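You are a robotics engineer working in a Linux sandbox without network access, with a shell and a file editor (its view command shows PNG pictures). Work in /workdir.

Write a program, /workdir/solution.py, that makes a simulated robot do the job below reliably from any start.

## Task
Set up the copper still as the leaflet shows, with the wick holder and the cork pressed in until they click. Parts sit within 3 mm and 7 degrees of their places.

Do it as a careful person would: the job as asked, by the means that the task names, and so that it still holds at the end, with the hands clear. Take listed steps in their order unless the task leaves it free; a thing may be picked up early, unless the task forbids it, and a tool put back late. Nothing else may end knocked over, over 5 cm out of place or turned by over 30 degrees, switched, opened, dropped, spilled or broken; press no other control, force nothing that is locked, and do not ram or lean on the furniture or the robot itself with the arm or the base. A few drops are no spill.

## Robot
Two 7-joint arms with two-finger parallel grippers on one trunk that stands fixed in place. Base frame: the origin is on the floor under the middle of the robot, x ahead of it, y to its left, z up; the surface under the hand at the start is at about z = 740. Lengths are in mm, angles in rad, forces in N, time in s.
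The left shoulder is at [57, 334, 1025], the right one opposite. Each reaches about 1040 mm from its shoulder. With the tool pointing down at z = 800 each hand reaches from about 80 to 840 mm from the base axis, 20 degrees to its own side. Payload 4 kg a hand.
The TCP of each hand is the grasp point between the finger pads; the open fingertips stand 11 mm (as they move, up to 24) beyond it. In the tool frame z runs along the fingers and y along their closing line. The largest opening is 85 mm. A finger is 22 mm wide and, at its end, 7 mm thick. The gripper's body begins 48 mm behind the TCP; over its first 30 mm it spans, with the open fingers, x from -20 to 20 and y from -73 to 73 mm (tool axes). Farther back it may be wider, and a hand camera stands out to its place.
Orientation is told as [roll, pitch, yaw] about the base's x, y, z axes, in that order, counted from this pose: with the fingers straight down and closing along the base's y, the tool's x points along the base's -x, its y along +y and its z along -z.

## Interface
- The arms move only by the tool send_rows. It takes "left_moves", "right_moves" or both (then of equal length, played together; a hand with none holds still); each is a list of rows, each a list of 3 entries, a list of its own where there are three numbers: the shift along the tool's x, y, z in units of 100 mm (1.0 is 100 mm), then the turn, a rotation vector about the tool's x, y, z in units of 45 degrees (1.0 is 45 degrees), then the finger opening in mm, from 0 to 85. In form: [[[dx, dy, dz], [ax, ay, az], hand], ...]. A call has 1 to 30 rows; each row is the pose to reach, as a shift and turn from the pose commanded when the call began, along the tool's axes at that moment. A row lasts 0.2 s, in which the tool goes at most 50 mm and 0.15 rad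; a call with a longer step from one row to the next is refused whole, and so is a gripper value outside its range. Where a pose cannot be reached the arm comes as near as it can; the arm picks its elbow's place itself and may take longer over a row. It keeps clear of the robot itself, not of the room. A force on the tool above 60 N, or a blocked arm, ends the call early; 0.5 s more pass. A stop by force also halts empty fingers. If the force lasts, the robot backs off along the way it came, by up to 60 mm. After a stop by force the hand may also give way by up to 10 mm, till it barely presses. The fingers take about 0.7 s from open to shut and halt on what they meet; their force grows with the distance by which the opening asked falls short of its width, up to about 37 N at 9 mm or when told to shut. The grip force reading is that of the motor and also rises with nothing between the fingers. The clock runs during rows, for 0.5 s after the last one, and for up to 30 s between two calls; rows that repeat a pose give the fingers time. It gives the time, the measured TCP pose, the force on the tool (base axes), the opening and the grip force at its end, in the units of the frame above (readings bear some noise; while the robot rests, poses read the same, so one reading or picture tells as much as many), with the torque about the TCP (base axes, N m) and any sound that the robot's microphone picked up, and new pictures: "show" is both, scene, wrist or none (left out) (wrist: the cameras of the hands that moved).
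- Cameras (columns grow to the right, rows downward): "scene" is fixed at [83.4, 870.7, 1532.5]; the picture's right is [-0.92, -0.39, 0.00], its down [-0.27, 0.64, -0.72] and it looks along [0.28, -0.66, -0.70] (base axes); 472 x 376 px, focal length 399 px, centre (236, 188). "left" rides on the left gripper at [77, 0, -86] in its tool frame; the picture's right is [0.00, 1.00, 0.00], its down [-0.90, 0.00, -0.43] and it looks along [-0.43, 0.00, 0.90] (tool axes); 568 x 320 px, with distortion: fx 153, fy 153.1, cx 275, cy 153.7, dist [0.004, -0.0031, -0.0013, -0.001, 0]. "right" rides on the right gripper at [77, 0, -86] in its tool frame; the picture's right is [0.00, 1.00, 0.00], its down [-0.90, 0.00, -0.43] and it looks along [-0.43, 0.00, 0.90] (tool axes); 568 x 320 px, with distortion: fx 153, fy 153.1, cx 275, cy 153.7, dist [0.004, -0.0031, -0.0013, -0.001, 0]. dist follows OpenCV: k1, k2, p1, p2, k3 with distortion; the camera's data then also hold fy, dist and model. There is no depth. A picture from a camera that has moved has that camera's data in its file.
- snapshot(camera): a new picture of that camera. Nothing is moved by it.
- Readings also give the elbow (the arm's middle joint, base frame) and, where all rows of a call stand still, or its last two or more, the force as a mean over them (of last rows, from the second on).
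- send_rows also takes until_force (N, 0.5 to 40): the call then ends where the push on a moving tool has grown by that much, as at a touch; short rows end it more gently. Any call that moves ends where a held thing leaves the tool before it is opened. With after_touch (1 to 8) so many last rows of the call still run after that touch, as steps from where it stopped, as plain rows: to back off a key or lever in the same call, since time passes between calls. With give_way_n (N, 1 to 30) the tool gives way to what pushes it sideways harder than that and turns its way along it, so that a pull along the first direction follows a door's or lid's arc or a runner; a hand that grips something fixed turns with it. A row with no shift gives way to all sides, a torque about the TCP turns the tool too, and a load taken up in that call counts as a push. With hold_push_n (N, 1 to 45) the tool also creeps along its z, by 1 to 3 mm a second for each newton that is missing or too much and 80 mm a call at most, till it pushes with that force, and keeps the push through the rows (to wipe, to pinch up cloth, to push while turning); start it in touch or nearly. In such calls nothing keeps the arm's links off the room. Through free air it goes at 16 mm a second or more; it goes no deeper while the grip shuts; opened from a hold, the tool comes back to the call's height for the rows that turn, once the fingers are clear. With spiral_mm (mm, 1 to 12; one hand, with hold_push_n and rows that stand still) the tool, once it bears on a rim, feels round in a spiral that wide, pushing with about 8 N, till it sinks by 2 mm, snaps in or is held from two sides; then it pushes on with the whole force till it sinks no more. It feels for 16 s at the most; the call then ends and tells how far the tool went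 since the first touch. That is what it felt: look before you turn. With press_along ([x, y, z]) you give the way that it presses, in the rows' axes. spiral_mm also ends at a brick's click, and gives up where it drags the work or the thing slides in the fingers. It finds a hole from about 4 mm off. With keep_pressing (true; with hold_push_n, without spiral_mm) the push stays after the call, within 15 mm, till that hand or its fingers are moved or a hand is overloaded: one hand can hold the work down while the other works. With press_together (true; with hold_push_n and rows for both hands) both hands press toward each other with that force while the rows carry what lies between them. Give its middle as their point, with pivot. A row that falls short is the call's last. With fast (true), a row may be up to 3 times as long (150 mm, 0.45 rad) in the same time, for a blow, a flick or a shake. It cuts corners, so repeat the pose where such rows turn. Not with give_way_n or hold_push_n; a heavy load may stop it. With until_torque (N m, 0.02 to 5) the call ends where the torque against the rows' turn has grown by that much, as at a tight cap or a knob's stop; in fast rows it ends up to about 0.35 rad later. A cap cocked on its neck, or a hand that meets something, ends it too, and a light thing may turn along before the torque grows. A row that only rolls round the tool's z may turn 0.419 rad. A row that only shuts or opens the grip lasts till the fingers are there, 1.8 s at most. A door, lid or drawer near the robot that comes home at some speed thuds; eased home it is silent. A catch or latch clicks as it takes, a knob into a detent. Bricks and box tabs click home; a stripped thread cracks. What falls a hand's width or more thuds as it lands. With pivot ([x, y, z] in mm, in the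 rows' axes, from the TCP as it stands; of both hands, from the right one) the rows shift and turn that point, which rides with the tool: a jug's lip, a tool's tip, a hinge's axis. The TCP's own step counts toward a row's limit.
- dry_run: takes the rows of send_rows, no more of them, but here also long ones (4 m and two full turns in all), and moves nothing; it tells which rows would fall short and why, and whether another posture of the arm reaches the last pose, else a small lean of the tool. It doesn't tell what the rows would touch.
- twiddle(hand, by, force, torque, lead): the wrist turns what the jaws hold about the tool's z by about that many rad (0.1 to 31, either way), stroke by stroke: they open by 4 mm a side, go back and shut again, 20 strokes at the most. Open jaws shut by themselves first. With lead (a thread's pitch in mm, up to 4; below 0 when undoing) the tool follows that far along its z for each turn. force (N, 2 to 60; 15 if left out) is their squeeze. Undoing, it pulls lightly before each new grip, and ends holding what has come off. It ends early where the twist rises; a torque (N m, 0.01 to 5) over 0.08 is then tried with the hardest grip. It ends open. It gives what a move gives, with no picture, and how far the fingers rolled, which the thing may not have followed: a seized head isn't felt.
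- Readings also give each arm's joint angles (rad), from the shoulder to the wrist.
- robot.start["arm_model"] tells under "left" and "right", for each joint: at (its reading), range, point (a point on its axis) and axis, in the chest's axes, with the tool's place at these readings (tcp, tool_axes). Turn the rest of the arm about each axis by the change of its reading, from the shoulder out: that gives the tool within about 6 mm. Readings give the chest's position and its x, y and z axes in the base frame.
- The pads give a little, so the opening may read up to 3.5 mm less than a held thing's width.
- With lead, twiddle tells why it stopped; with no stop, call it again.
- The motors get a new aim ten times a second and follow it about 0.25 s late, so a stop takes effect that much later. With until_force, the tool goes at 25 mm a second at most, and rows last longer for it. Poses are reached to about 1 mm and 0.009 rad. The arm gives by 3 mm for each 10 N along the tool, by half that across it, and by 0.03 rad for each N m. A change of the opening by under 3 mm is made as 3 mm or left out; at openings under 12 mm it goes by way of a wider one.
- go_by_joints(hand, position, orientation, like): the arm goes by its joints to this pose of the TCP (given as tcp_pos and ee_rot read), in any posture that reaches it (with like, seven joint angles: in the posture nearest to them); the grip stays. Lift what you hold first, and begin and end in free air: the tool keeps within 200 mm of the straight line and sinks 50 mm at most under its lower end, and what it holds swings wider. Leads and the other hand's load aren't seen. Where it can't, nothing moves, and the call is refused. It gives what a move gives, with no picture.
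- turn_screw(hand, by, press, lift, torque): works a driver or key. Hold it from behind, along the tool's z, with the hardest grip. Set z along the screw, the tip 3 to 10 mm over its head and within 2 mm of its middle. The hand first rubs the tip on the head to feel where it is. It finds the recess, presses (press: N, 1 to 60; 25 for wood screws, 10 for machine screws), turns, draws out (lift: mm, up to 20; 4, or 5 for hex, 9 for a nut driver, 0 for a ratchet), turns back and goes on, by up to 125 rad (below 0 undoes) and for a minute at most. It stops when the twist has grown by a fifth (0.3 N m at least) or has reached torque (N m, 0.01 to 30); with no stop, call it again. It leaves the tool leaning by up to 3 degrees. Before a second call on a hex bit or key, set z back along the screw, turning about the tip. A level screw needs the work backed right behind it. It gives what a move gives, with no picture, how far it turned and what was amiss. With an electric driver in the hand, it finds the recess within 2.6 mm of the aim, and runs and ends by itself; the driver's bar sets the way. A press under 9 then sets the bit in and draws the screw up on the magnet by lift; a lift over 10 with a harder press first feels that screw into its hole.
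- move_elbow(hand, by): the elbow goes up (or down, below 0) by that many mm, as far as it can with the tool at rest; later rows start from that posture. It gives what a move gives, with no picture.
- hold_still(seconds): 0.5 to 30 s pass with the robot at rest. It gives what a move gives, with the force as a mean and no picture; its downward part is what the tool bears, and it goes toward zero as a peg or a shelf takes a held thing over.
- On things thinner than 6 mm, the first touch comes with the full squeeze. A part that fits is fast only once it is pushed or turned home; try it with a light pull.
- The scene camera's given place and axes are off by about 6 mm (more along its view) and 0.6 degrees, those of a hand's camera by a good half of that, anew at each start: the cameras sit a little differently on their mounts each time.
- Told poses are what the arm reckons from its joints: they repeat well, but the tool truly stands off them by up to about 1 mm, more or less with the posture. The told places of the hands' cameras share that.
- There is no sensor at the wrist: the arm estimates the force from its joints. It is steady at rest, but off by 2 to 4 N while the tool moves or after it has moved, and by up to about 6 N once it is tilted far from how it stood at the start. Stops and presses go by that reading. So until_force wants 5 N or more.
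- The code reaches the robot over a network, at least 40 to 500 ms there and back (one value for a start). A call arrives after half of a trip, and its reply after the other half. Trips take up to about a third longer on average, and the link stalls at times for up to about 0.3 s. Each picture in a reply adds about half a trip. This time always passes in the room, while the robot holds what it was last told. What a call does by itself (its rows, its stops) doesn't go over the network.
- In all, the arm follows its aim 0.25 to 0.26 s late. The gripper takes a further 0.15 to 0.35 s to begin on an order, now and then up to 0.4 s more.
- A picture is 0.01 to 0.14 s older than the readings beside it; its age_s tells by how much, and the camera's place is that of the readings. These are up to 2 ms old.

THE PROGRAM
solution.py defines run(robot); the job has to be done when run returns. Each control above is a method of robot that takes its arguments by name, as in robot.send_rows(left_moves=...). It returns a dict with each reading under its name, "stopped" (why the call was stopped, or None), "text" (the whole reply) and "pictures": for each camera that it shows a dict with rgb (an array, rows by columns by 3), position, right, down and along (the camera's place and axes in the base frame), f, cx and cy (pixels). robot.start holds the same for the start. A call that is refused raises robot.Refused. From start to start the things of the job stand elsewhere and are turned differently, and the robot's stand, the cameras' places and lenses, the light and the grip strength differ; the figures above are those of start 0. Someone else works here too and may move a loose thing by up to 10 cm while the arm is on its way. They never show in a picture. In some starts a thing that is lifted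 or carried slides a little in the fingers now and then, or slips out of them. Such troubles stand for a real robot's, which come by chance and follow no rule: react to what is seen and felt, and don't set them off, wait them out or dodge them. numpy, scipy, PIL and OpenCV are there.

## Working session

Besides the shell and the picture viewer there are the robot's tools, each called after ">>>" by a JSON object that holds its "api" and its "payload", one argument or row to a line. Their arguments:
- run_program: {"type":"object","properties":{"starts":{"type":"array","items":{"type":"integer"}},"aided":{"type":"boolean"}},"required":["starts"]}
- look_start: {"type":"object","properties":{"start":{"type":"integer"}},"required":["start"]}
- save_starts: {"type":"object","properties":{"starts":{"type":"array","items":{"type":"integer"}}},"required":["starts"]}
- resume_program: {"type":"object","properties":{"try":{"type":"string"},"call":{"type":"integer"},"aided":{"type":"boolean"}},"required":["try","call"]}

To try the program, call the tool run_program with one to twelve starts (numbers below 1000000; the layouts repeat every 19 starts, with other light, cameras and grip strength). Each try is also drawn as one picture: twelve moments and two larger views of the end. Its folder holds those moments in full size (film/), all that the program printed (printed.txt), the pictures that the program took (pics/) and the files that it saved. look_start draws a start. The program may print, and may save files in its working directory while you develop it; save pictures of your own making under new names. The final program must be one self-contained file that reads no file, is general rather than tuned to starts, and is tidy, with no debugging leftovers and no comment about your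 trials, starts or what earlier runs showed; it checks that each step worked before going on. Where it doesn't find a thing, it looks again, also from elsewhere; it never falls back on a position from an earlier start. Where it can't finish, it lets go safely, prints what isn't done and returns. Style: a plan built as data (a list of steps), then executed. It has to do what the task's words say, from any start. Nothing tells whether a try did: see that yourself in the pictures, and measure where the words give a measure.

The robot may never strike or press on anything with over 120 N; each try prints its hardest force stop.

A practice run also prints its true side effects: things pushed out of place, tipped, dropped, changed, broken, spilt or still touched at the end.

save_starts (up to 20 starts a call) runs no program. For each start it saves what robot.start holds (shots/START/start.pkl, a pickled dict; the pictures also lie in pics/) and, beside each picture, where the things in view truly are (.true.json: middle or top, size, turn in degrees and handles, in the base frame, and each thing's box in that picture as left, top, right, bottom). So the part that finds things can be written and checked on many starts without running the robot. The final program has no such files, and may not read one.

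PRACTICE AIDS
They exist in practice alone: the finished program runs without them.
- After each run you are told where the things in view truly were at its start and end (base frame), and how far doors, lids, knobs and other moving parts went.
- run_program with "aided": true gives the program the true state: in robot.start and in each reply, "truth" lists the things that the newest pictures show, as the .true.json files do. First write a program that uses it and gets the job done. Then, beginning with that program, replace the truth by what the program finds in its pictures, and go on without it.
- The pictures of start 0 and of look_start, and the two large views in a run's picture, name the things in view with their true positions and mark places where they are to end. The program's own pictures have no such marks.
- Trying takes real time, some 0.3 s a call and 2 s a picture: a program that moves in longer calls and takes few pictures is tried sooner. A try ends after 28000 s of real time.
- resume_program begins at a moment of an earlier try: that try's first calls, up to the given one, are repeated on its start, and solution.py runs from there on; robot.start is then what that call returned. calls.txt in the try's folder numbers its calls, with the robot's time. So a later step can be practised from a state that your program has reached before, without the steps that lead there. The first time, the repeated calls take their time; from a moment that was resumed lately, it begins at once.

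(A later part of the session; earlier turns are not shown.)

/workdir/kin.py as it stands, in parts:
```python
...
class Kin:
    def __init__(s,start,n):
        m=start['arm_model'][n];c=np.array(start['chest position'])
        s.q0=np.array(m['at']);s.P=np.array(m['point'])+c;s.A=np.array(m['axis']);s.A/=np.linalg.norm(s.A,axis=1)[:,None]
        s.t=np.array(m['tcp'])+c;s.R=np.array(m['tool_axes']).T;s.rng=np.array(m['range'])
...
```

```bash
mkdir -p /workdir/src; cd /workdir; cat > src/00_head.py <<'E'
"""Sets up the copper still as its leaflet shows.

Lengths are in mm and angles in rad.  A pose is a 4 x 4 matrix.  The file goes
from shapes, over seeing and moving, to the plan (PLAN) and its execution (run).
"""
import itertools
from dataclasses import dataclass, field

import cv2
import numpy as np
from scipy.optimize import linear_sum_assignment
from scipy.spatial.transform import Rotation

TABLE = 740.0
UP = np.array([0.0, 0.0, 1.0])


# ---------------------------------------------------------------- poses

def unit(v):
    v = np.asarray(v, float)
    return v / np.maximum(np.linalg.norm(v, axis=-1, keepdims=True), 1e-12)


def wrap(angle, period=2 * np.pi):
    return (angle + period / 2) % period - period / 2


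def turn(vector):
    return cv2.Rodrigues(np.asarray(vector, float))[0]


def turn_vector(rotation):
    return Rotation.from_matrix(rotation).as_rotvec()


def pose(position=(0, 0, 0), rotation=None, yaw=0.0):
    result = np.eye(4)
    result[:3, :3] = turn(UP * yaw) if rotation is None else rotation
    result[:3, 3] = position
    return result


def inverse(p):
    return pose(-p[:3, :3].T @ p[:3, 3], p[:3, :3].T)


def carry(p, points):
    return np.asarray(points, float) @ p[:3, :3].T + p[:3, 3]


def shifted(p, by):
    return pose(p[:3, 3] + by, p[:3, :3])


def yaw_of(p):
    return np.arctan2(p[1, 0], p[0, 0])


def tilt_of(p):
    return np.arccos(np.clip(p[2, 2], -1, 1))


def across(axis):
    """Two unit vectors at right angles to the axis and to each other."""
    first = unit(np.cross([0, 1, 0] if abs(axis[1]) < 0.9 else [1, 0, 0], axis))
    return first, np.cross(axis, first)


def tool_axes(yaw, lean=0.0):
    """The tool's axes; with a lean above 0 the fingers point along the yaw."""
    return turn(UP * yaw) @ turn([0, -lean, 0]) @ np.diag([-1.0, 1.0, -1.0])

E
cat > src/10_shape.py <<'E'

# ---------------------------------------------------------------- shapes

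GREEN, WOOD, COPPER, BRASS, IRON, STEEL, BLUE, PURPLE, CORK, HOLE = range(10)


@dataclass
class Lathe:
    """A turned surface: rows (radius, height, material of the face that follows),
    outward along the underside, up the outside and inward over the top."""
    rows: list
    origin: tuple = (0, 0, 0)
    axis: tuple = (0, 0, 1)


@dataclass
class Block:
    low: tuple
    high: tuple
    material: int


def rod(start, end, radius, material):
    along = np.subtract(end, start)
    length = np.linalg.norm(along)
    return Lathe([(radius, 0, material), (radius, length, material)], start, along / length)


class Shape:
    """Turned surfaces and blocks in a frame of their own."""

    def __init__(self, *pieces):
        self.lathes = [p for p in pieces if isinstance(p, Lathe)]
        self.blocks = [p for p in pieces if isinstance(p, Block)]
        faces = []
        for lathe in self.lathes:
            axis = unit(lathe.axis)
            for (r0, z0, material), (r1, z1, _) in zip(lathe.rows, lathe.rows[1:]):
                faces.append([*(lathe.origin + axis * z0), *axis, r0, r1 - r0, (z1 - z0) or 2e-3, material])
        faces = np.array(faces).reshape(-1, 10)
        self.base, self.axis = faces[:, :3], faces[:, 3:6]
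        self.radius, self.widening, self.rise = faces[:, 6:9].T
        self.materials = np.r_[faces[:, 9], [b.material for b in self.blocks], -1].astype(int)
        self.points = self._surface(2.5)
        self.middle = (self.points.min(0) + self.points.max(0)) / 2
        self.reach = np.linalg.norm(self.points - self.middle, axis=1).max()

    def _surface(self, step):
        clouds = []
        for base, axis, r, dr, dz in zip(self.base, self.axis, self.radius, self.widening, self.rise):
            e1, e2 = across(axis)
            for s in np.linspace(0, 1, int(np.hypot(dr, dz) / step) + 2):
                a = np.linspace(0, 2 * np.pi, int(6.3 * (r + s * dr) / step) + 1, endpoint=False)[:, None]
                clouds.append(base + axis * s * dz + (r + s * dr) * (np.cos(a) * e1 + np.sin(a) * e2))
        for block in self.blocks:
            ticks = [np.linspace(a, b, int((b - a) / step) + 2) for a, b in zip(block.low, block.high)]
            grid = np.stack(np.meshgrid(*ticks), -1).reshape(-1, 3)
            clouds.append(grid[((grid == block.low) | (grid == block.high)).any(1)])
        cloud = np.vstack(clouds)
        return cloud[np.unique(np.round(cloud / (0.6 * step)), axis=0, return_index=True)[1]]

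    def cast(self, eye, rays):
        """Distance and material where each unit ray first meets the shape (inf and -1 for none)."""
        offset = eye - self.base
        oz, dz = (offset * self.axis).sum(1), rays @ self.axis.T
        slope = self.widening / self.rise
        r0 = self.radius + slope * oz
        a = 1 - dz ** 2 * (1 + slope ** 2)
        b = rays @ offset.T - dz * (oz + slope * r0)
        c = (offset ** 2).sum(1) - oz ** 2 - r0 ** 2
        with np.errstate(all="ignore"):
            root = np.sqrt(b * b - a * c)
            hits = np.full(a.shape, np.inf)
            for t in ((-b - root) / a, (-b + root) / a):
                s = (oz + t * dz) / self.rise
                hits = np.where((s >= 0) & (s <= 1) & (t > 0) & (t < hits), t, hits)
            columns = [hits]
            for block in self.blocks:
                t0, t1 = (block.low - eye) / rays, (block.high - eye) / rays
                enter, leave = np.minimum(t0, t1).max(1), np.maximum(t0, t1).min(1)
                columns.append(np.where((enter <= leave) & (enter > 0), enter, np.inf)[:, None])
        hits = np.hstack(columns)
        distance = hits.min(1)
        return distance, self.materials[np.where(np.isfinite(distance), hits.argmin(1), -1)]

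    def outline(self, eye, step):
        """Points on the creases and the contour that show from the eye, and the lines' ways there."""
        points, ways = [], []

        def line(start, end):
            count = max(1, int(np.linalg.norm(end - start) / step))
            points.append(start + np.outer((np.arange(count) + 0.5) / count, end - start))
            ways.append(np.tile(unit(end - start), (count, 1)))

        for lathe in self.lathes:
            axis = unit(lathe.axis)
            e1, e2 = across(axis)
            rows = np.array(lathe.rows, float)
            local = np.array([e1, e2, axis]) @ (eye - lathe.origin)
            away, bearing = np.hypot(local[0], local[1]) + 1e-9, np.arctan2(local[1], local[0])
            run = unit(np.diff(rows[:, :2], axis=0))
            limit = run[:, 1] * rows[:-1, 0] + run[:, 0] * (local[2] - rows[:-1, 1])
            for i, (r, z, material) in enumerate(rows):
                if r > 0.5 and 0 < i < len(run):
                    a = np.linspace(0, 2 * np.pi, max(8, int(6.3 * r / step)), endpoint=False)
                    facing = [run[k, 1] * away * np.cos(a - bearing) > limit[k] for k in (i - 1, i)]
                    crease = run[i - 1] @ run[i] < 0.75 or rows[i - 1, 2] != material
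                    a = a[(facing[0] | facing[1]) if crease else (facing[0] != facing[1])][:, None]
                    points.append(lathe.origin + axis * z + r * (np.cos(a) * e1 + np.sin(a) * e2))
                    ways.append(np.cos(a) * e2 - np.sin(a) * e1)
                if i < len(run) and run[i, 1] > 0 and abs(limit[i]) < run[i, 1] * away:
                    for side in (-1, 1):
                        a = bearing + side * np.arccos(limit[i] / (run[i, 1] * away))
                        out = np.cos(a) * e1 + np.sin(a) * e2
                        line(*(lathe.origin + axis * h + out * q for q, h, _ in rows[i:i + 2]))
        for block in self.blocks:
            (x0, y0, _), (x1, y1, top) = block.low, block.high
            corners = np.array([[x0, y0, top], [x1, y0, top], [x1, y1, top], [x0, y1, top]], float)
            for i in range(4):
                line(corners[i - 1], corners[i])
        points, ways = np.vstack(points), np.vstack(ways)
        distance = np.linalg.norm(points - eye, axis=1)
        shows = self.cast(eye, unit(points - eye))[0] > distance - 1.5
        return points[shows], ways[shows]

E
cat > src/30_camera.py <<'E'

# ---------------------------------------------------------------- pictures

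@dataclass
class Mount:
    """What has to be added to the told place and axes of a hand camera (in its own axes)."""
    fix: np.ndarray = field(default_factory=lambda: np.eye(4))


class Shot:
    """A picture of a hand camera, with what is needed to map between it and the room."""

    def __init__(self, picture, tool, gap, mount):
        self.rgb, self.tool, self.gap, self.mount = picture["rgb"], tool, gap, mount
        axes = np.array([picture["right"], picture["down"], picture["along"]], float).T
        self.told = pose(picture["position"], Rotation.from_matrix(axes).as_matrix())
        self.lens = np.array([[picture["f"], 0, picture["cx"]],
                              [0, picture.get("fy", picture["f"]), picture["cy"]], [0, 0, 1]])
        self.dist = np.array(picture.get("dist", np.zeros(5)), float)
        self.height, self.width = self.rgb.shape[:2]
        self.smooth = cv2.GaussianBlur(self.rgb.astype(np.float32), (0, 0), 0.6)
        self.blind = hand_mask(self)

    @property
    def camera(self):
        return self.told @ self.mount.fix

    @property
    def eye(self):
        return self.camera[:3, 3]

    def project(self, points):
        """Pixels of points in the room; points that are not in front land far outside."""
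        local = carry(inverse(self.camera), points)
        x, y = np.moveaxis(local[..., :2] / np.maximum(local[..., 2:], 1e-3), -1, 0)
        k1, k2, p1, p2, _ = self.dist
        r2 = np.minimum(x * x + y * y, 6.0)
        gain = 1 + k1 * r2 + k2 * r2 * r2
        x, y = np.clip(x, -9, 9), np.clip(y, -9, 9)
        bent = np.stack([x * gain + 2 * p1 * x * y + p2 * (r2 + 2 * x * x),
                         y * gain + 2 * p2 * x * y + p1 * (r2 + 2 * y * y)], -1)
        return np.where(local[..., 2:] > 5, bent * self.lens.diagonal()[:2] + self.lens[:2, 2] - PIXEL, -1e3)

    def rays(self, pixels):
        flat = cv2.undistortPoints(np.reshape(pixels, (-1, 1, 2)) + PIXEL, self.lens, self.dist)[:, 0]
        return unit(np.c_[flat, np.ones(len(flat))]) @ self.camera[:3, :3].T

    def sees(self, pixels):
        u, v = np.moveaxis(np.round(pixels).astype(int), -1, 0)
        inside = (u >= 0) & (u < self.width) & (v >= 0) & (v < self.height)
        return inside & ~self.blind[np.where(inside, v, 0), np.where(inside, u, 0)]


def sample(image, pixels, how=cv2.INTER_LINEAR):
    return cv2.remap(image, pixels.astype(np.float32), None, how, borderMode=cv2.BORDER_REPLICATE)


# ---------------------------------------------------------------- fitting shapes to edges

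def edges_near(shot, shape, place, spread, hiders=()):
    """For the shape's outline in one picture: its points in the room, their normals in the picture,
    how far along these the likeliest edge lies (pixels), and how much to trust each."""
    eye = carry(inverse(place), shot.eye)
    step = 2.0 * np.linalg.norm(eye - shape.middle) / shot.lens[0, 0]
    points, ways = shape.outline(eye, max(step, shape.reach / 60))
    points, ways = carry(place, points), ways @ place[:3, :3].T
    pixels = shot.project(points)
    keep = shot.sees(pixels)
    for other, other_place in hiders:
        local, eye = carry(inverse(other_place), points), carry(inverse(other_place), shot.eye)
        keep &= other.cast(eye, unit(local - eye))[0] > np.linalg.norm(local - eye, axis=1) - 1.5
    points, ways, pixels = points[keep], ways[keep], pixels[keep]
    if not len(points):
        return points, pixels, np.zeros(0), np.zeros(0)
    normals = unit(shot.project(points + 0.1 * ways) - pixels)[:, ::-1] * [1, -1]
    offsets = np.arange(-2.5 * spread - 1, 2.5 * spread + 1.01, 0.25)
    colours = sample(shot.smooth, pixels[:, None] + offsets[:, None] * normals[:, None], cv2.INTER_CUBIC)
    slope = np.linalg.norm(colours[:, 4:] - colours[:, :-4], axis=2)
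    before, here, after = slope[:, :-2], slope[:, 1:-1], slope[:, 2:]
    peak = (here >= before) & (here > after)
    found = offsets[3:-3] + 0.125 * (after - before) / np.maximum(2 * here - before - after, 1e-3)
    level = 6 + 0.1 * colours[:, 3:-3].mean(2)
    strength = here ** 2 / (here ** 2 + level ** 2)
    liking = peak * strength * np.exp(-0.5 * (found / spread) ** 2)
    best = np.arange(len(points)), liking.argmax(1)
    return points, normals, np.where(peak[best], found[best], 0), (peak * strength)[best]


def moved(place, motion, centre):
    """The pose after a shift motion[:3] and a turn motion[3:] about the centre."""
    rotation = turn(motion[3:])
    return pose(centre + rotation @ (place[:3, 3] - centre) + motion[:3], rotation @ place[:3, :3])


def pixel_rates(shot, points, normals, centre):
    """How fast each point moves along its normal with the six parts of a motion about the centre."""
    here = shot.project(points)
    rates = np.stack([((shot.project(points + 0.01 * e) - here) * normals).sum(1) * 100 for e in np.eye(3)], 1)
    return np.hstack([rates, np.cross(points - centre, rates)])

E
cat > vt.py <<'E'
import pickle,glob,sys,time
import numpy as np
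np.set_printoptions(precision=2,suppress=True,linewidth=160)
for f in sorted(glob.glob('/workdir/src/[0-4]*.py')): exec(compile(open(f).read(),f,'exec'))
def toolpose(r,n): return pose(r[n+'_tcp_pos'],Rotation.from_euler('xyz',r[n+'_ee_rot']).as_matrix()@np.diag([-1.,1,-1]))
def load(run):
    log=pickle.load(open(glob.glob(f'/workdir/runs/{run}*/log.pkl')[0],'rb'));M={'left':Mount(),'right':Mount()};S=[]
    for i,(n,k,r) in enumerate(log):
        for a,p in r.get('pictures',{}).items():
            if a in M:
                s=Shot(p,toolpose(r,a),r[a+'_finger_gap'],M[a]);s.tag=r.get('tag','');s.arm=a;s.reply=r;s.i=i;S.append(s)
    return S,M,log
def overlay(shot,items,centre=None,size=60,out=420,gain=1.0):
    c=shot.project(carry(items[0][1],items[0][0].middle) if centre is None else np.array(centre,float))
    k=out/size;A=np.array([[k,0,out/2-k*c[0]],[0,k,out/2-k*c[1]]])
    im=cv2.warpAffine(shot.rgb[...,::-1],A,(out,out),flags=cv2.INTER_CUBIC)
    im=np.clip(255*(im/255.)**0.75*gain,0,255).astype('u1')
    for sh,pl in items:
        e=carry(inverse(pl),shot.eye)
        P,_=sh.outline(e,np.linalg.norm(e-sh.middle)/153/k*7)
        for u,v in shot.project(carry(pl,P))@A[:,:2].T+A[:,2]:
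            if abs(u)<5000 and abs(v)<5000: cv2.circle(im,(int(u*8),int(v*8)),7,(255,255,0),-1,cv2.LINE_AA,3)
    return im
def sheet(ims,cols,name='a'):
    ims=list(ims)
    while len(ims)%cols: ims.append(ims[0]*0)
    cv2.imwrite(f'/workdir/v/{name}.png',np.vstack([np.hstack(ims[j:j+cols]) for j in range(0,len(ims),cols)]))
E
cat > src/29_tmp.py <<'E'
PIXEL=0.0
def hand_mask(shot):
    m=np.zeros((shot.height,shot.width),bool);m[178:]=True;m[:2]=True;m[:,:2]=True;m[:,-2:]=True
    return m
E
cat > gfit.py <<'E'
# dev tool: joint fit of shape parameters, pose and mounts
from vt import *
import vt
def tagged(shape_fn,par,names,place,shot,P):
    # numeric sensitivity of outline to parameters: signed normal distance to the perturbed outline
    out=[];px=shot.project(P[0]);e=carry(inverse(place),shot.eye)
    from scipy.spatial import cKDTree
    res=[]
    for sh in [shape_fn]+names:
        Q,W=sh.outline(e,0.5);res.append((carry(place,Q),W@place[:3,:3].T))
    for Q,W in res:
        d,i=cKDTree(Q).query(P[0]);q=shot.project(Q[i]);n=unit(shot.project(Q[i]+0.1*W[i])-q)[:,::-1]*[1,-1]
        cs=(n*P[1]).sum(1);v=((q-px)*n).sum(1)*np.sign(cs);v[(d>0.6)|(abs(cs)<0.9)]=np.nan;out.append(v)
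    return np.nan_to_num((np.array(out[1:])-out[0]).T/0.1) if names else np.zeros((len(px),0))
def gfit(fn,par,free,sets,dofs=(0,1),mounts=(),spreads=(3,2,1.5,1,1,.7,.7),prior=2.0,verbose=True):
    # sets: list of [place, shots, dofs?, hiders?]
    par=dict(par);p0=dict(par)
    for sp in spreads:
        sh=fn(**par);alts=[fn(**{**par,k:par[k]+0.1}) for k in free]
        N=len(free)+6*len(sets)+6*len(mounts);H=np.eye(N)*1e-3;g=np.zeros(N);rr=[]
        for k,n in enumerate(free): H[k,k]+=1/prior**2;g[k]+=(p0[n]-par[n])/prior**2
        for j,st in enumerate(sets):
            o=len(free)+6*j
            for d in range(6):
                if d not in (st[2] if len(st)>2 else dofs): H[o+d,o+d]+=1e12
            for s in st[1]:
                P=edges_near(s,sh,st[0],sp,st[3] if len(st)>3 else ())
                if not len(P[0]): continue
                J=np.zeros((len(P[0]),N));J[:,:len(free)]=np.clip(tagged(sh,par,alts,st[0],s,P),-4,4) if free else 0
                J[:,o:o+6]=pixel_rates(s,P[0],P[1],st[0][:3,3])
                for m,M in enumerate(mounts):
                    if M is s.mount:
                        r=pixel_rates(s,P[0],P[1],s.eye);C=s.camera[:3,:3];a=len(free)+6*len(sets)+6*m
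                        J[:,a:a+6]=-np.hstack([r[:,:3]@C,r[:,3:]@C])
                w=P[3]**2/(1+(P[2]/(0.6*sp))**2);H+=J.T@(J*w[:,None]);g+=J.T@(w*P[2]);rr.append(np.sqrt((w*P[2]**2).sum()/w.sum()))
        x=np.linalg.solve(H,g)
        for k,n in enumerate(free): par[n]+=x[k]
        for j,st in enumerate(sets): st[0]=moved(st[0],x[len(free)+6*j:][:6],st[0][:3,3])
        for m,M in enumerate(mounts):
            y=x[len(free)+6*len(sets)+6*m:][:6];M.fix=M.fix@pose(y[:3],turn(y[3:]))
    if verbose:
        sd=np.sqrt(np.diag(np.linalg.inv(H)))
        print(' '.join(f'{n}={par[n]:.2f}({sd[k]:.1f})' for k,n in enumerate(free)),'rms',np.mean(rr).round(2))
        for st in sets: print('  ',st[0][:3,3],np.degrees([yaw_of(st[0]),tilt_of(st[0])]))
        for M in mounts: print('   mount',M.fix[:3,3],np.degrees(turn_vector(M.fix[:3,:3])))
    return par
E
cat > t1.py <<'E'
from gfit import *
S,M,log=load('005');B=[s for s in S if s.tag=='board' and s.arm=='left']
ims=[]
for s in (B[0],B[3]):
  for z in (760,):
    X,Y=np.meshgrid(np.arange(-140,140,.2),np.arange(75,-75,-.2));pl=pose([531,116,0],yaw=np.radians(97))
    ims.append(sample(s.rgb[...,::-1].copy(),s.project(carry(pl,np.stack([X,Y,X*0+z],-1))),cv2.INTER_CUBIC)[::2,::2])
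sheet(ims,2)
E
python3 t1.py
```

```text
(no output)
```

View /workdir/v/a.png

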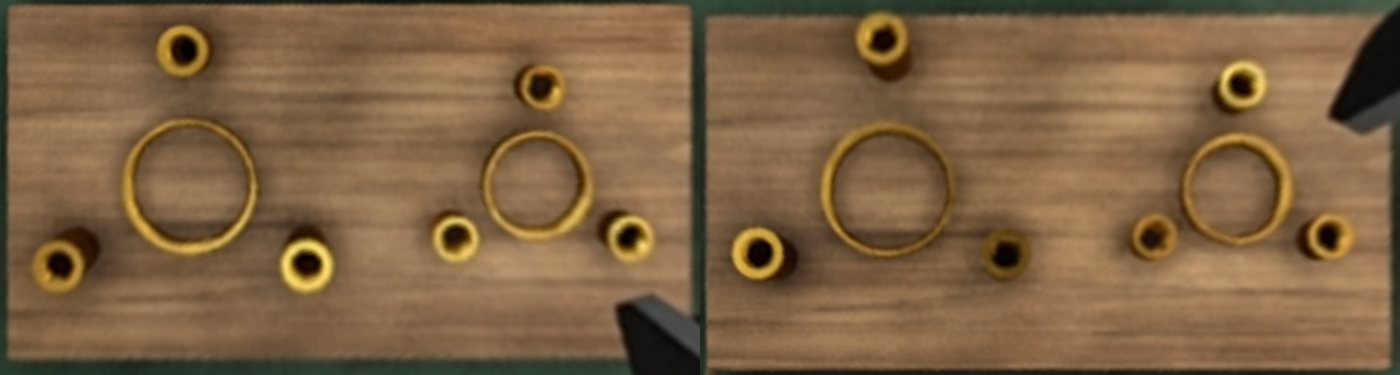

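```bash
cd /workdir; cat > t1.py <<'E'
from gfit import *
S,M,log=load('005');B=[s for s in S if s.tag=='board' and s.arm=='left']
def board(xa,xb,Ra,Rb,h,ha,hb,ra,rb,ia,ib,ca,cb,oa,ob,wa,wb,hr,L,W):
    P=[Block((-L,-W,0),(L,W,h),WOOD)]
    for x,R,hh,r,i,c,o,w in ((xa,Ra,ha,ra,ia,ca,oa,wa),(xb,Rb,hb,rb,ib,cb,ob,wb)):
        P.append(Lathe([(o,h,BRASS),(o,hr,BRASS),(w,hr,BRASS),(w,h,BRASS)],(x,0,0)))
        for a in np.radians([90,210,330]):
            P.append(Lathe([(r,h,BRASS),(r,hh,BRASS),(c,hh,BRASS),(i,hh-(c-i),HOLE),(i,h,HOLE)],(x+R*np.cos(a),R*np.sin(a),0)))
    return Shape(*P)
par=dict(xa=-65,xb=75,Ra=54,Rb=40,h=18,ha=32,hb=26,ra=9.5,rb=8.5,ia=5,ib=4.5,ca=6.5,cb=6,oa=26,ob=21,wa=23.5,wb=18.5,hr=22,L=135,W=70)
st=[[pose([531,116,740],yaw=np.radians(97)),B,(0,1,2,5)]]
par=gfit(board,par,[],st,mounts=[M['left']],spreads=(5,4,3,2,1.5))
for k in range(2): par=gfit(board,par,[k for k in par if k not in('ha','ca','cb')],st,mounts=[M['left']],spreads=(2,1.5,1,.7,.7))
sh=board(**par)
for s in B:
    t=[[st[0][0].copy(),[s],(0,1,2,5)]];gfit(board,par,[],t,spreads=(1,.7,.7),verbose=False);print(t[0][0][:3,3]-st[0][0][:3,3],np.degrees(yaw_of(t[0][0])-yaw_of(st[0][0])))
sheet([overlay(B[8],[(sh,st[0][0])],carry(st[0][0],[-65,0,20]),170,700),overlay(B[9],[(sh,st[0][0])],carry(st[0][0],[75,0,20]),140,700)],2)
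pickle.dump(M['left'].fix,open('fixL0.pkl','wb'))
E
time python3 t1.py
```

```text
 rms 0.76
   [530.83 116.87 739.87] [96.98  0.  ]
   mount [ 0.26 -1.85  2.56] [-0.86 -0.17  0.11]
xa=-62.54(0.1) xb=73.58(0.1) Ra=52.38(0.1) Rb=38.89(0.1) h=17.26(0.2) hb=24.81(0.2) ra=9.07(0.0) rb=7.79(0.1) ia=5.13(0.1) ib=4.95(0.1) oa=25.85(0.1) ob=20.56(0.1) wa=23.48(0.1) wb=18.64(0.1) hr=20.89(0.2) L=135.29(0.1) W=70.08(0.1) rms 0.34
   [530.86 116.2  739.87] [97.14  0.  ]
   mount [-0.36 -0.18  5.68] [-0.17  0.07 -0.06]
xa=-62.11(0.1) xb=72.21(0.1) Ra=52.08(0.1) Rb=38.11(0.1) h=17.14(0.2) hb=25.69(0.2) ra=9.05(0.0) rb=8.18(0.1) ia=5.01(0.1) ib=4.87(0.1) oa=25.73(0.1) ob=20.81(0.1) wa=23.37(0.1) wb=18.40(0.1) hr=21.46(0.2) L=134.87(0.1) W=69.81(0.1) rms 0.28
   [530.89 116.14 740.07] [97.24  0.  ]
   mount [-0.8   0.1   6.35] [-0.08  0.19 -0.11]
[-0.12  0.04 -0.24] 0.004711399524385961
[ 0.02 -0.02  0.05] 0.0050607171759550545
[ 0.1  -0.11 -0.2 ] -0.013019617901640426
[-0.09  0.01 -0.06] 0.010282059701219889
[ 0.07 -0.03  0.06] 0.02249417720868823
[-0.11 -0.02  0.19] 0.031066522532694554
[ 0.09 -0.09  0.36] -0.08119180181705617
[ 0.03 -0.12  0.2 ] 0.026879770128071537
[-0.01  0.13 -0.06] -0.008101914248226354
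[ 0.1  -0.14 -0.  ] -0.004480082494763824
real	0m23.017s
user	0m19.341s
sys	0m3.669s
```

View /workdir/v/a.png

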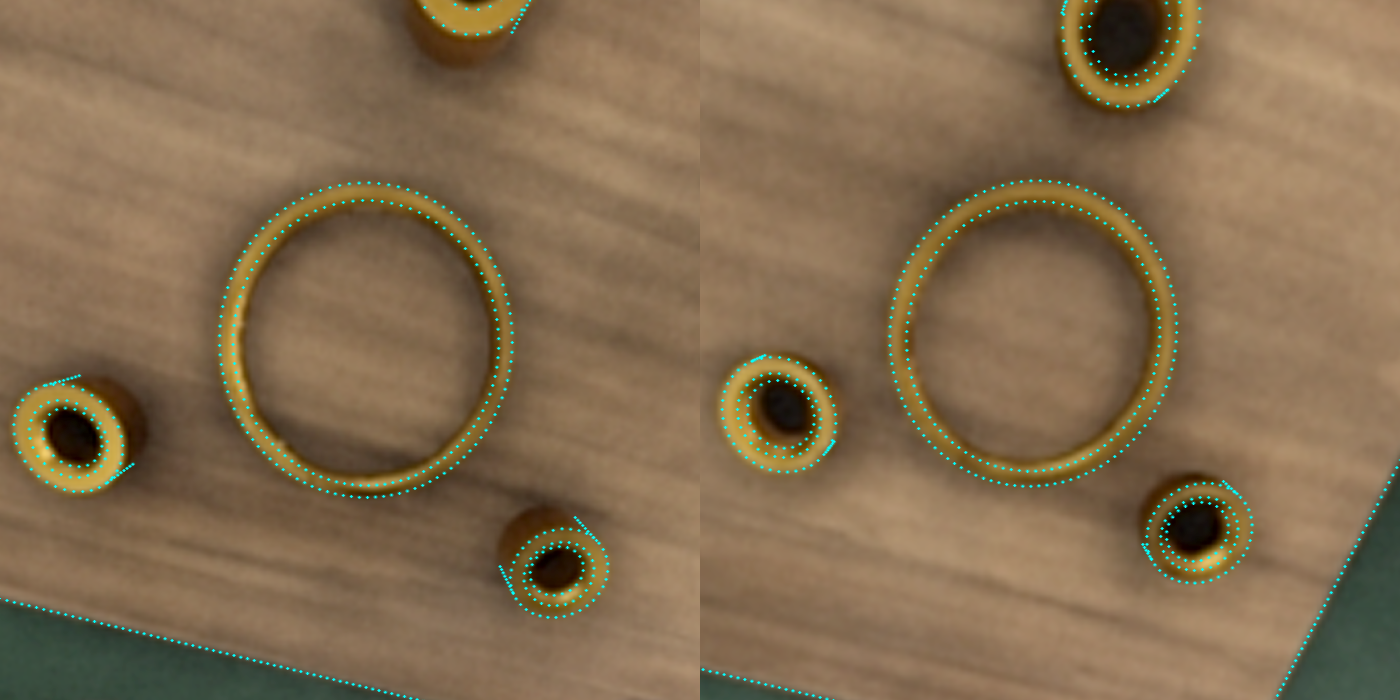

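```bash
cd /workdir
cat > src/50_hand.py <<'E'

# ---------------------------------------------------------------- arms

class Trouble(Exception):
    """A step did not go as it should."""


class Chain:
    """An arm's joints, to foresee the postures that rows lead to."""

    def __init__(self, model, chest):
        self.rest, self.limits = np.array(model["at"]), np.array(model["range"])
        self.points, self.axes = np.array(model["point"]) + chest, unit(model["axis"])
        self.tool = pose(np.array(model["tcp"]) + chest, np.array(model["tool_axes"]).T)

    def forward(self, joints):
        """The tool's pose, and a point on each joint's axis with that axis."""
        rotation, shift, points, axes = np.eye(3), np.zeros(3), [], []
        for point, axis, angle in zip(self.points, self.axes, joints - self.rest):
            points.append(rotation @ point + shift)
            axes.append(rotation @ axis)
            rotation = rotation @ turn(axis * angle)
            shift = points[-1] - rotation @ point
        return pose(shift, rotation) @ self.tool, np.array(points), np.array(axes)

    def step(self, joints, goal):
        """The least change of the joints that brings the tool to a goal close by, and what it misses."""
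        for _ in range(6):
            tool, points, axes = self.forward(joints)
            miss = np.r_[(goal[:3, 3] - tool[:3, 3]) / 300, cv2.Rodrigues(goal[:3, :3] @ tool[:3, :3].T)[0][:, 0]]
            if np.linalg.norm(miss) < 2e-3:
                break
            rates = np.vstack([np.cross(axes, tool[:3, 3] - points).T / 300, axes.T])
            joints = joints + rates.T @ np.linalg.solve(rates @ rates.T + 1e-4 * np.eye(6), miss)
        return joints, 300 * np.linalg.norm(miss)

    def leeway(self, joints):
        """The least angle that is left to any joint's end, a stretched elbow counting as one."""
        return min((joints - self.limits[:, 0]).min(), (self.limits[:, 1] - joints).min(), joints[3] - 0.2)


def between(start, goal, pace, swing=0.14):
    """Evenly spaced poses after the start up to the goal, at most a pace and a swing apart."""
    shift, spin = goal[:3, 3] - start[:3, 3], turn_vector(goal[:3, :3] @ start[:3, :3].T)
    count = max(1, int(np.ceil(max(np.linalg.norm(shift) / pace, np.linalg.norm(spin) / swing))))
    return [pose(start[:3, 3] + shift * s, turn(spin * s) @ start[:3, :3])
            for s in np.arange(1, count + 1) / count]


class Link:
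    """The robot, and the newest of its readings."""

    def __init__(self, robot):
        self.robot, self.readings = robot, robot.start

    def call(self, control, **arguments):
        try:
            reply = getattr(self.robot, control)(**arguments)
        except self.robot.Refused as reason:
            raise Trouble(f"{control} was refused: {reason}") from reason
        if "left_tcp_pos" in reply:
            self.readings = reply
        return reply


class Hand:
    def __init__(self, link, name):
        self.link, self.name, self.mount = link, name, Mount()
        self.side = 1 if name == "left" else -1
        self.chain = Chain(link.readings["arm_model"][name], np.array(link.readings["chest position"]))
        self.aim, self.opening = self.pose, 85.0
        self.load = None

    def reading(self, what):
        return np.array(self.link.readings[f"{self.name}_{what}"], float)

    @property
    def pose(self):
        return pose(self.reading("tcp_pos"),
                    Rotation.from_euler("xyz", self.reading("ee_rot")).as_matrix() @ tool_axes(0))

    @property
    def gap(self):
        return float(self.reading("finger_gap"))

    def rows(self, poses):
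        steps = [inverse(self.aim) @ p for p in poses]
        return [[(s[:3, 3] / 100).tolist(), (turn_vector(s[:3, :3]) / (np.pi / 4)).tolist(), float(self.opening)]
                for s in steps]

    def send(self, poses, **options):
        """One call of rows.  Returns the reply; "done" in it tells that no stop or limit cut it short."""
        reply = self.link.call("send_rows", **{f"{self.name}_moves": self.rows(poses)}, **options)
        reply["done"] = not reply["stopped"] and "out of reach" not in reply["text"]
        self.aim = poses[-1] if reply["done"] and "hold_push_n" not in options else self.pose
        return reply

    def go(self, *way, pace=45.0, **options):
        """Straight from pose to pose."""
        poses = [p for a, b in zip((self.aim, *way), way) for p in between(a, b, pace)]
        for first in range(0, len(poses), 21):
            reply = self.send(poses[first:first + 21], **options)
            if not reply["done"]:
                break
        return reply

    def grip(self, opening):
        self.opening = opening
        return self.send([self.aim])

    def look(self):
        reply = self.link.call("snapshot", camera=self.name)
        return Shot(reply["pictures"][self.name], self.pose, self.gap, self.mount)

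E
cat > dev/rec.py <<'E'

import pickle as _pk, time as _time
class Rec:
    """records all calls"""
    def __init__(s,robot):
        s._r=robot;s.start=robot.start;s.Refused=robot.Refused;s.log=[('start',{},robot.start)];s.tag=''
    def __getattr__(s,n):
        f=getattr(s._r,n)
        def g(**kw):
            t=_time.time();r=f(**kw);r['real']=_time.time()-t;r['tag']=s.tag
            if 'left_tcp_pos' not in r:
                last=[x[2] for x in s.log if 'left_tcp_pos' in x[2]][-1]
                s.log.append((n,kw,{**{k:v for k,v in last.items() if k.startswith(('left_','right_','t'))},**r,'noread':1}))
            else: s.log.append((n,kw,r))
            return r
        return g
    def save(s): _pk.dump(s.log,open('log.pkl','wb'))
E
cat > dev/e4.py <<'E'
def tipz(g): return 11+np.sqrt(57.15**2-(g/2-4.9)**2)-43
def T(x,y,z,yaw,lean=0): return pose([x,y,z],tool_axes(yaw,lean))
def extra(r): return [l[:200] for l in r['text'].split('\n') if not l.startswith(('left_','right_','chest','t:')) and 'joints allow' not in l]
def go(h,*w,**k):
    r=h.go(*w,**k)
    if not r['done'] or extra(r): print('!!',h.link.robot.tag,r['stopped'],extra(r))
    return r
def view(h,target,dist,yaw,lean,off):
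    R=tool_axes(yaw,lean+off);d=turn(UP*yaw)@np.array([np.sin(lean),0,-np.cos(lean)])
    P=pose(np.array(target)-d*dist-R@[77,0,-86.],R);z=max(900,P[2,3],h.aim[2,3])
    go(h,shifted(h.aim,UP*(z-h.aim[2,3])),shifted(P,UP*(z-P[2,3])),P);h.look()
def inspect(h,o,name,x,y,yaw,width,tip,depth,show=(0.0,)):
    rec=h.link.robot;rec.tag=name;z=TABLE+tip+tipz(width)
    h.opening=min(85,width+18)
    go(h,shifted(h.aim,UP*(930-h.aim[2,3])),T(x,y,930,yaw),T(x,y,z+25,yaw))
    P=T(x,y,z,yaw);go(h,P,pace=12)
    e=[(h.pose[:3,3]-P[:3,3]).round(1)]
    for i in range(2):
        h.send([P@inverse(h.pose)@h.aim]);e.append((h.pose[:3,3]-P[:3,3]).round(1))
    r=h.grip(0);print(name,e,'gap',h.gap,r[h.name+'_grasp_force'],h.reading('force'),extra(r))
    go(h,shifted(P,UP*25),pace=10);go(h,shifted(P,UP*(930-z)));rec.tag=name+'_hand';h.look()
    s=h.side;rec.tag=name+'_side'
    go(h,T(430,s*100,1010,1.57),T(430,s*35,985+depth,1.57));o.look()
    go(h,T(430,s*35,1015+depth,1.57,-0.45*s));o.look()
    go(h,T(430,s*35,985+depth,0.6 if s>0 else 2.5));o.look()
    print('   ',h.gap,h.reading('force'))
    go(h,T(430,s*100,1010,1.57),T(x,y,930,yaw),shifted(P,UP*15));go(h,shifted(P,UP*0.3),pace=5)
    h.grip(min(85,width+14));go(h,shifted(P,UP*20),pace=10)
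def run(robot):
    rec=Rec(robot);link=Link(rec);L,R=Hand(link,'left'),Hand(link,'right')
    try:
        go(L,T(380,400,1000,1.0))
        go(R,T(450,-100,920,0.8));rec.tag='board'
        for yaw,lean in((0.8,0.3),(1.8,0.7),(2.8,0.2),(1.8,0.0)): view(R,[531,116,756],190,yaw,lean,-0.3)
        for n,t in [('cork',[349,117,760]),('thermo',[402,48,770]),('funnel',[389,-20,773]),('tripod',[440,-145,832]),('can',[479,-247,834]),('coil',[262,-265,784]),('pipe',[578,-160,830])]:
            rec.tag=n;y=1.0 if n!='coil' else 0.1
            view(R,t,120,y,0.1,-0.1)
            if n!='coil': view(R,t,150,y,0.6,-0.4)
        view(R,[578,-160,810],190,0.1,0.9,-0.6)
        rec.tag='lid'
        go(R,T(470,-200,950,1.5),T(470,-200,950,3.3),T(470,-200,950,4.7))
        view(R,[467,-378,750],160,4.7,0.2,-0.2)
        go(R,T(430,-200,950,4.71),T(430,-30,925,4.71,-1.3))
        print(R.reading('joint angles'))
        rec.tag='gripper'
        for yaw,g in((1.57,85),(1.57,20),(0.3,85),(2.9,85)):
            L.opening=g;go(L,T(430,190,930,yaw));R.look()
        for a in [('boiler',491,336,1.5,58,55,30),('column',383,351,1.0,58,32,20),('dome',296,514,1.0,22,48,35),('basket',434,524,1.0,12,28,25),('plate',300,328,0.3,12,4,10),('lamp',465,602,1.5,44,5,10)]:
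            inspect(L,R,*a)
        go(R,T(430,-200,1000,4.71),T(400,-200,1000,3.0),T(400,-200,1000,1.5))
        go(L,T(430,250,950,1.57),T(430,30,925,1.57,-1.3))
        for a in [('can',479,-247,1.5,59,72,45),('tripod',439,-152,1.5,56,82,50),('funnel',389,-20,1.5,34,18,15)][:2]:
            inspect(R,L,*a)
    finally: rec.save()
E
cat > mk.sh <<'E'
#!/bin/bash
cd /workdir; cat src/*.py dev/rec.py "$@" > solution.py; python3 -m py_compile solution.py
E
chmod +x mk.sh; ./mk.sh dev/e4.py
```

```text
(no output)
```

>>> {"api": "run_program", "payload": {
  "starts": [0]
}}

```text
start 0: the program crashed; ended at 225 s after 164 calls; force stops 0; side effects: none; picture: runs/006_start0/film.png
truly, at the start (base frame, mm): still board middle [531.0, 116.0, 756.0], turned 97.0 degrees; spirit lamp middle [465.0, 602.0, 753.0], turned 108.0 degrees; iron leg middle [274.0, 250.0, 786.0], turned -90.0 degrees; iron leg middle [275.0, 203.0, 786.0], turned -90.0 degrees; iron leg middle [275.0, 156.0, 786.0], turned -90.0 degrees; trivet ring middle [605.0, 539.0, 746.0], turned -30.0 degrees; copper boiler middle [491.0, 336.0, 774.0], turned 95.0 degrees; sieve plate middle [300.0, 328.0, 748.0], turned 86.0 degrees; copper column middle [383.0, 351.0, 768.0], turned 27.0 degrees; lavender basket middle [434.0, 524.0, 763.0], turned 78.0 degrees; onion dome middle [296.0, 514.0, 770.0], turned -18.0 degrees; blue flask middle [217.0, 224.0, 765.0], turned -180.0 degrees; small funnel middle [389.0, -20.0, 756.0], turned 124.0 degrees; cooler tripod middle [440.0, -145.0, 786.0], turned -7.0 degrees; cooler can middle [479.0, -247.0, 787.0], turned -6.0 degrees; cooling coil middle [262.0, -265.0, 761.0], turned 99.0 degrees
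truly, at the end (base frame, mm): still board middle [531.0, 116.0, 756.0], turned 97.0 degrees; spirit lamp middle [465.0, 602.0, 753.0], turned 108.0 degrees; iron leg middle [274.0, 250.0, 786.0], turned -90.0 degrees; iron leg middle [275.0, 203.0, 786.0], turned -90.0 degrees; iron leg middle [275.0, 156.0, 786.0], turned -90.0 degrees; trivet ring middle [605.0, 539.0, 746.0], turned -30.0 degrees; copper boiler middle [492.0, 337.0, 774.0], turned 95.0 degrees; sieve plate middle [301.0, 328.0, 748.0], turned 86.0 degrees; copper column middle [384.0, 351.0, 768.0], turned 27.0 degrees; lavender basket middle [434.0, 524.0, 763.0], turned 78.0 degrees; onion dome middle [296.0, 514.0, 770.0], turned -18.0 degrees; blue flask middle [217.0, 224.0, 765.0], turned -180.0 degrees; small funnel middle [389.0, -20.0, 756.0], turned 124.0 degrees; cooler tripod middle [440.0, -145.0, 786.0], turned -7.0 degrees; cooler can middle [479.0, -247.0, 787.0], turned -6.0 degrees; cooling coil middle [262.0, -265.0, 761.0], turned 99.0 degrees
 of base, trunk or arm so far: 59 N', 'stops so far: 10', 'stopped in row 3 (right hand): the arm was blocked; the commanded pose is now the measured one']
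!! lamp_side None ['the right upper arm leant on something, up to 14 N', 'hardest press of base, trunk or arm so far: 59 N', 'stops so far: 10']
!! can stopped in row 4 (right hand): the arm was blocked (upper arm on something outside); the commanded pose is now the measured one ['the right upper arm leant on something, up to 56 N', 'hardest press of base, trunk or arm so far: 59 N', 'stops so far: 11', 'stopped in row 4 (right hand): the arm was blocked (upper arm on something outside); the commanded pose is now the measured one']
!! can stopped in row 3 (right hand): the arm was blocked (upper arm on something outside); the commanded pose is now the measured one ['the right upper arm leant on something, up to 67 N', 'hardest press of base, trunk or arm so far: 65 N', 'stops so far: 12', 'stopped in row 3 (right hand): the arm was blocked (upper arm on something outside); the commanded pose is now the measured one']
Traceback (most recent call last):
  File "solution.py", line 360, in call
    reply = getattr(self.robot, control)(**arguments)
  File "solution.py", line 426, in g
    t=_time.time();r=f(**kw);r['real']=_time.time()-t;r['tag']=s.tag
                     ~^^^^^^
Refused: row 1 steps farther than a row can; nothing moved

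The above exception was the direct cause of the following exception:

Traceback (most recent call last):
  File "solution.py", line 486, in run
    inspect(R,L,*a)
    ~~~~~~~^^^^^^^^
  File "solution.py", line 452, in inspect
    h.send([P@inverse(h.pose)@h.aim]);e.append((h.pose[:3,3]-P[:3,3]).round(1))
    ~~~~~~^^^^^^^^^^^^^^^^^^^^^^^^^^^
  File "solution.py", line 395, in send
    reply = self.link.call("send_rows", **{f"{self.name}_moves": self.rows(poses)}, **options)
  File "solution.py", line 362, in call
    raise Trouble(f"{control} was refused: {reason}") from reason
<run_path>.Trouble: send_rows was refused: row 1 steps farther than a row can; nothing moved
```

```bash
cd /workdir; grep -v "^!!" runs/006_start0/printed.txt | head -14| cut -c1-260;  grep "^!!" runs/006_start0/printed.txt | head -4| cut -c1-300; python3 - <<'E'
import pickle,numpy as np
log=pickle.load(open('runs/006_start0/log.pkl','rb'))
for n in('send_rows','snapshot'):
    t=[r['real'] for a,k,r in log[1:] if a==n];print(n,len(t),np.sum(t))
r=[r for a,k,r in log if a=='snapshot'][0];print([k for k in r if not k.startswith(('left','right'))],r.get('noread'),r['text'][:200])
for i,(a,k,r) in enumerate(log):
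    if 'leant' in r['text']: print(i,r['tag'],r['right_elbow'],r['right_joint angles'],r['right_tcp_pos']);break
E
```

```text
[-0.164  1.318 -1.752  1.384  1.354  1.749  2.604]
boiler [array([ 0.2, -0.5, -0.3]), array([ 0.5,  0.4, -0.1]), array([ 0.6,  0.8, -0.2])] gap 57.6 37.4 [-1.9 -2.   0.2] ['the right upper arm leant on something, up to 11 N', 'hardest press of base, trunk or arm so far: 59 N', 'stops so far: 9']
    57.6 [ 0.4 -2.  -3.7]
column [array([ 0.6, -0.3, -0.2]), array([ 0.8,  0.1, -0.3]), array([-0.4,  0. ,  0.5])] gap 57.6 36.5 [-1.3 -0.7 -0.5] ['the right upper arm leant on something, up to 11 N', 'hardest press of base, trunk or arm so far: 59 N', 'stops so far: 9']
    57.6 [ 1.3 -2.2 -1. ]
dome [array([ 0.8,  0. , -0.3]), array([-0.4, -0.2,  0.6]), array([-0.1,  0.3, -0.8])] gap 20.5 37.0 [ 1.  -2.4 -0.5] ['the right upper arm leant on something, up to 13 N', 'hardest press of base, trunk or arm so far: 59 N', 'stops so far: 9']
    20.5 [ 1.7 -1.1 -3.7]
basket [array([1.1, 0.2, 0.2]), array([-0.7,  0. , -0.2]), array([ 0.1, -0.2, -0.3])] gap 12.2 36.9 [0.8 0.7 0.1] ['the right upper arm leant on something, up to 13 N', 'hardest press of base, trunk or arm so far: 59 N', 'stops so far: 9']
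    12.2 [ 1.8  0.2 -1.2]
plate [array([ 1. ,  0.1, -0.3]), array([ 0.5,  0.1, -0.5]), array([-0.5,  0.1,  0.6])] gap 12.2 36.7 [ 1.7 -0.7 -0.9] ['the right upper arm leant on something, up to 14 N', 'hardest press of base, trunk or arm so far: 59 N', 'stops so far: 9']
    12.2 [ 0.3 -0.1 -2.1]
lamp [array([0.3, 0.8, 0.4]), array([-0.2, -0.5,  0.5]), array([-0.4,  0. , -0.7])] gap 43.5 36.9 [ 1.  -1.7 -2.3] ['the right upper arm leant on something, up to 11 N', 'hardest press of base, trunk or arm so far: 59 N', 'stops so far: 9']
    43.5 [-0.3 -1.5 -1.6]
Traceback (most recent call last):
!! board None ['right hand out of reach, approached as far as the arm can: row 6 (row 6: joint 7 at its end (1 is at the shoulder); short by 2.0 mm and 0.052 rad)']
!! board None ['right hand out of reach, approached as far as the arm can: row 2 (row 2: joint 7 at its end (1 is at the shoulder); short by 3.0 mm and 0.14 rad)']
!! board None ['right hand out of reach, approached as far as the arm can: row 2 (row 2: joint 7 at its end (1 is at the shoulder); short by 9.0 mm and 0.122 rad)']
!! tripod stopped in row 3 (right hand): the arm was blocked (upper arm on something outside); the commanded pose is now the measured one ['the right upper arm leant on something, up to 33 N', 'stops so far: 1', 'stopped in row 3 (right hand): the arm was blocked (upper arm on something outside); th
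send_rows 116 223.6827576160431
snapshot 47 53.33274459838867
['text', 't', 'tag', 'stopped', 'taken', 'pictures', 'real', 'noread'] 1 taken
25 tripod [449.9, -411.9, 1160.0] [-0.175, 1.26, -1.751, 1.651, 1.269, 1.693, 2.627] [469.5, -95.2, 902.1]
```

```bash
cd /workdir
python3 - <<'E'
from vt import *
S,M,log=load('006')
print([(s.i,s.tag,s.arm[0]) for s in S])
ims=[cv2.resize(s.rgb[80:300,150:400,::-1],None,fx=2,fy=2,interpolation=cv2.INTER_CUBIC) for s in S if s.tag.endswith('_hand')]
sheet(ims,3)
for i,(n,k,r) in enumerate(log[:26]):
    if n=='send_rows': print(i,r['right_tcp_pos'],r['right_ee_rot'][2],r['right_joint angles'],r['right_elbow'])
E
```

```text
[(0, '', 'r'), (0, '', 'l'), (4, 'board', 'r'), (6, 'board', 'r'), (8, 'board', 'r'), (10, 'board', 'r'), (12, 'cork', 'r'), (14, 'cork', 'r'), (16, 'thermo', 'r'), (18, 'thermo', 'r'), (20, 'funnel', 'r'), (22, 'funnel', 'r'), (24, 'tripod', 'r'), (26, 'tripod', 'r'), (28, 'can', 'r'), (30, 'can', 'r'), (32, 'coil', 'r'), (34, 'pipe', 'r'), (36, 'pipe', 'r'), (38, 'pipe', 'r'), (41, 'lid', 'r'), (44, 'gripper', 'r'), (46, 'gripper', 'r'), (48, 'gripper', 'r'), (50, 'gripper', 'r'), (58, 'boiler_hand', 'l'), (60, 'boiler_side', 'r'), (62, 'boiler_side', 'r'), (64, 'boiler_side', 'r'), (76, 'column_hand', 'l'), (78, 'column_side', 'r'), (80, 'column_side', 'r'), (82, 'column_side', 'r'), (94, 'dome_hand', 'l'), (96, 'dome_side', 'r'), (98, 'dome_side', 'r'), (100, 'dome_side', 'r'), (112, 'basket_hand', 'l'), (114, 'basket_side', 'r'), (116, 'basket_side', 'r'), (118, 'basket_side', 'r'), (130, 'plate_hand', 'l'), (132, 'plate_side', 'r'), (134, 'plate_side', 'r'), (136, 'plate_side', 'r'), (148, 'lamp_hand', 'l'), (150, 'lamp_side', 'r'), (152, 'lamp_side', 'r'), (154, 'lamp_side', 'r')]
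1 [449.6, -96.2, 1073.5] 0.002 [0.223, 0.386, -0.48, 1.335, 0.176, 1.461, 2.449] [213.1, -301.0, 1415.9]
2 [449.8, -99.9, 919.9] 0.798 [0.051, 0.59, -0.75, 1.656, 0.445, 1.079, 3.005] [291.2, -324.9, 1377.0]
3 [545.7, 131.6, 851.3] 0.803 [0.564, 1.127, -0.67, 0.745, 0.606, 1.405, 2.939] [383.0, -133.1, 1209.0]
5 [541.3, 116.0, 900.5] 1.23 [0.297, 1.447, -1.939, 1.005, 1.623, 1.763, 3.058] [462.9, -222.2, 1082.9]
7 [540.9, 116.3, 900.0] 1.23 [0.298, 1.445, -1.936, 1.004, 1.621, 1.763, 3.058] [461.9, -221.0, 1083.2]
9 [540.9, 116.2, 899.7] 1.23 [0.298, 1.445, -1.936, 1.004, 1.621, 1.763, 3.058] [461.9, -221.0, 1083.2]
11 [383.3, 171.5, 793.5] 1.004 [0.504, 1.459, -1.592, 1.213, 1.475, 1.63, 2.423] [431.0, -138.0, 1077.8]
13 [353.2, 123.3, 814.7] 1.002 [0.323, 1.408, -1.63, 1.686, 1.571, 1.508, 2.124] [456.9, -210.0, 1098.9]
15 [437.1, 102.1, 803.3] 1.005 [0.323, 1.449, -1.618, 1.309, 1.464, 1.649, 2.51] [458.9, -209.0, 1082.1]
17 [406.7, 54.0, 824.4] 1.002 [0.117, 1.412, -1.681, 1.758, 1.55, 1.524, 2.255] [473.1, -294.2, 1097.0]
19 [424.4, 34.1, 806.3] 1.003 [0.164, 1.436, -1.639, 1.55, 1.438, 1.646, 2.423] [472.1, -273.9, 1087.9]
21 [393.4, -13.9, 828.5] 1.0 [-0.047, 1.351, -1.669, 1.951, 1.489, 1.454, 2.218] [468.2, -361.9, 1123.1]
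23 [475.5, -91.5, 865.7] 1.002 [-0.15, 1.325, -1.703, 1.634, 1.314, 1.682, 2.628] [459.9, -403.1, 1134.2]
25 [469.5, -95.2, 902.1] 1.01 [-0.175, 1.26, -1.751, 1.651, 1.269, 1.693, 2.627] [449.9, -411.9, 1160.0]
```

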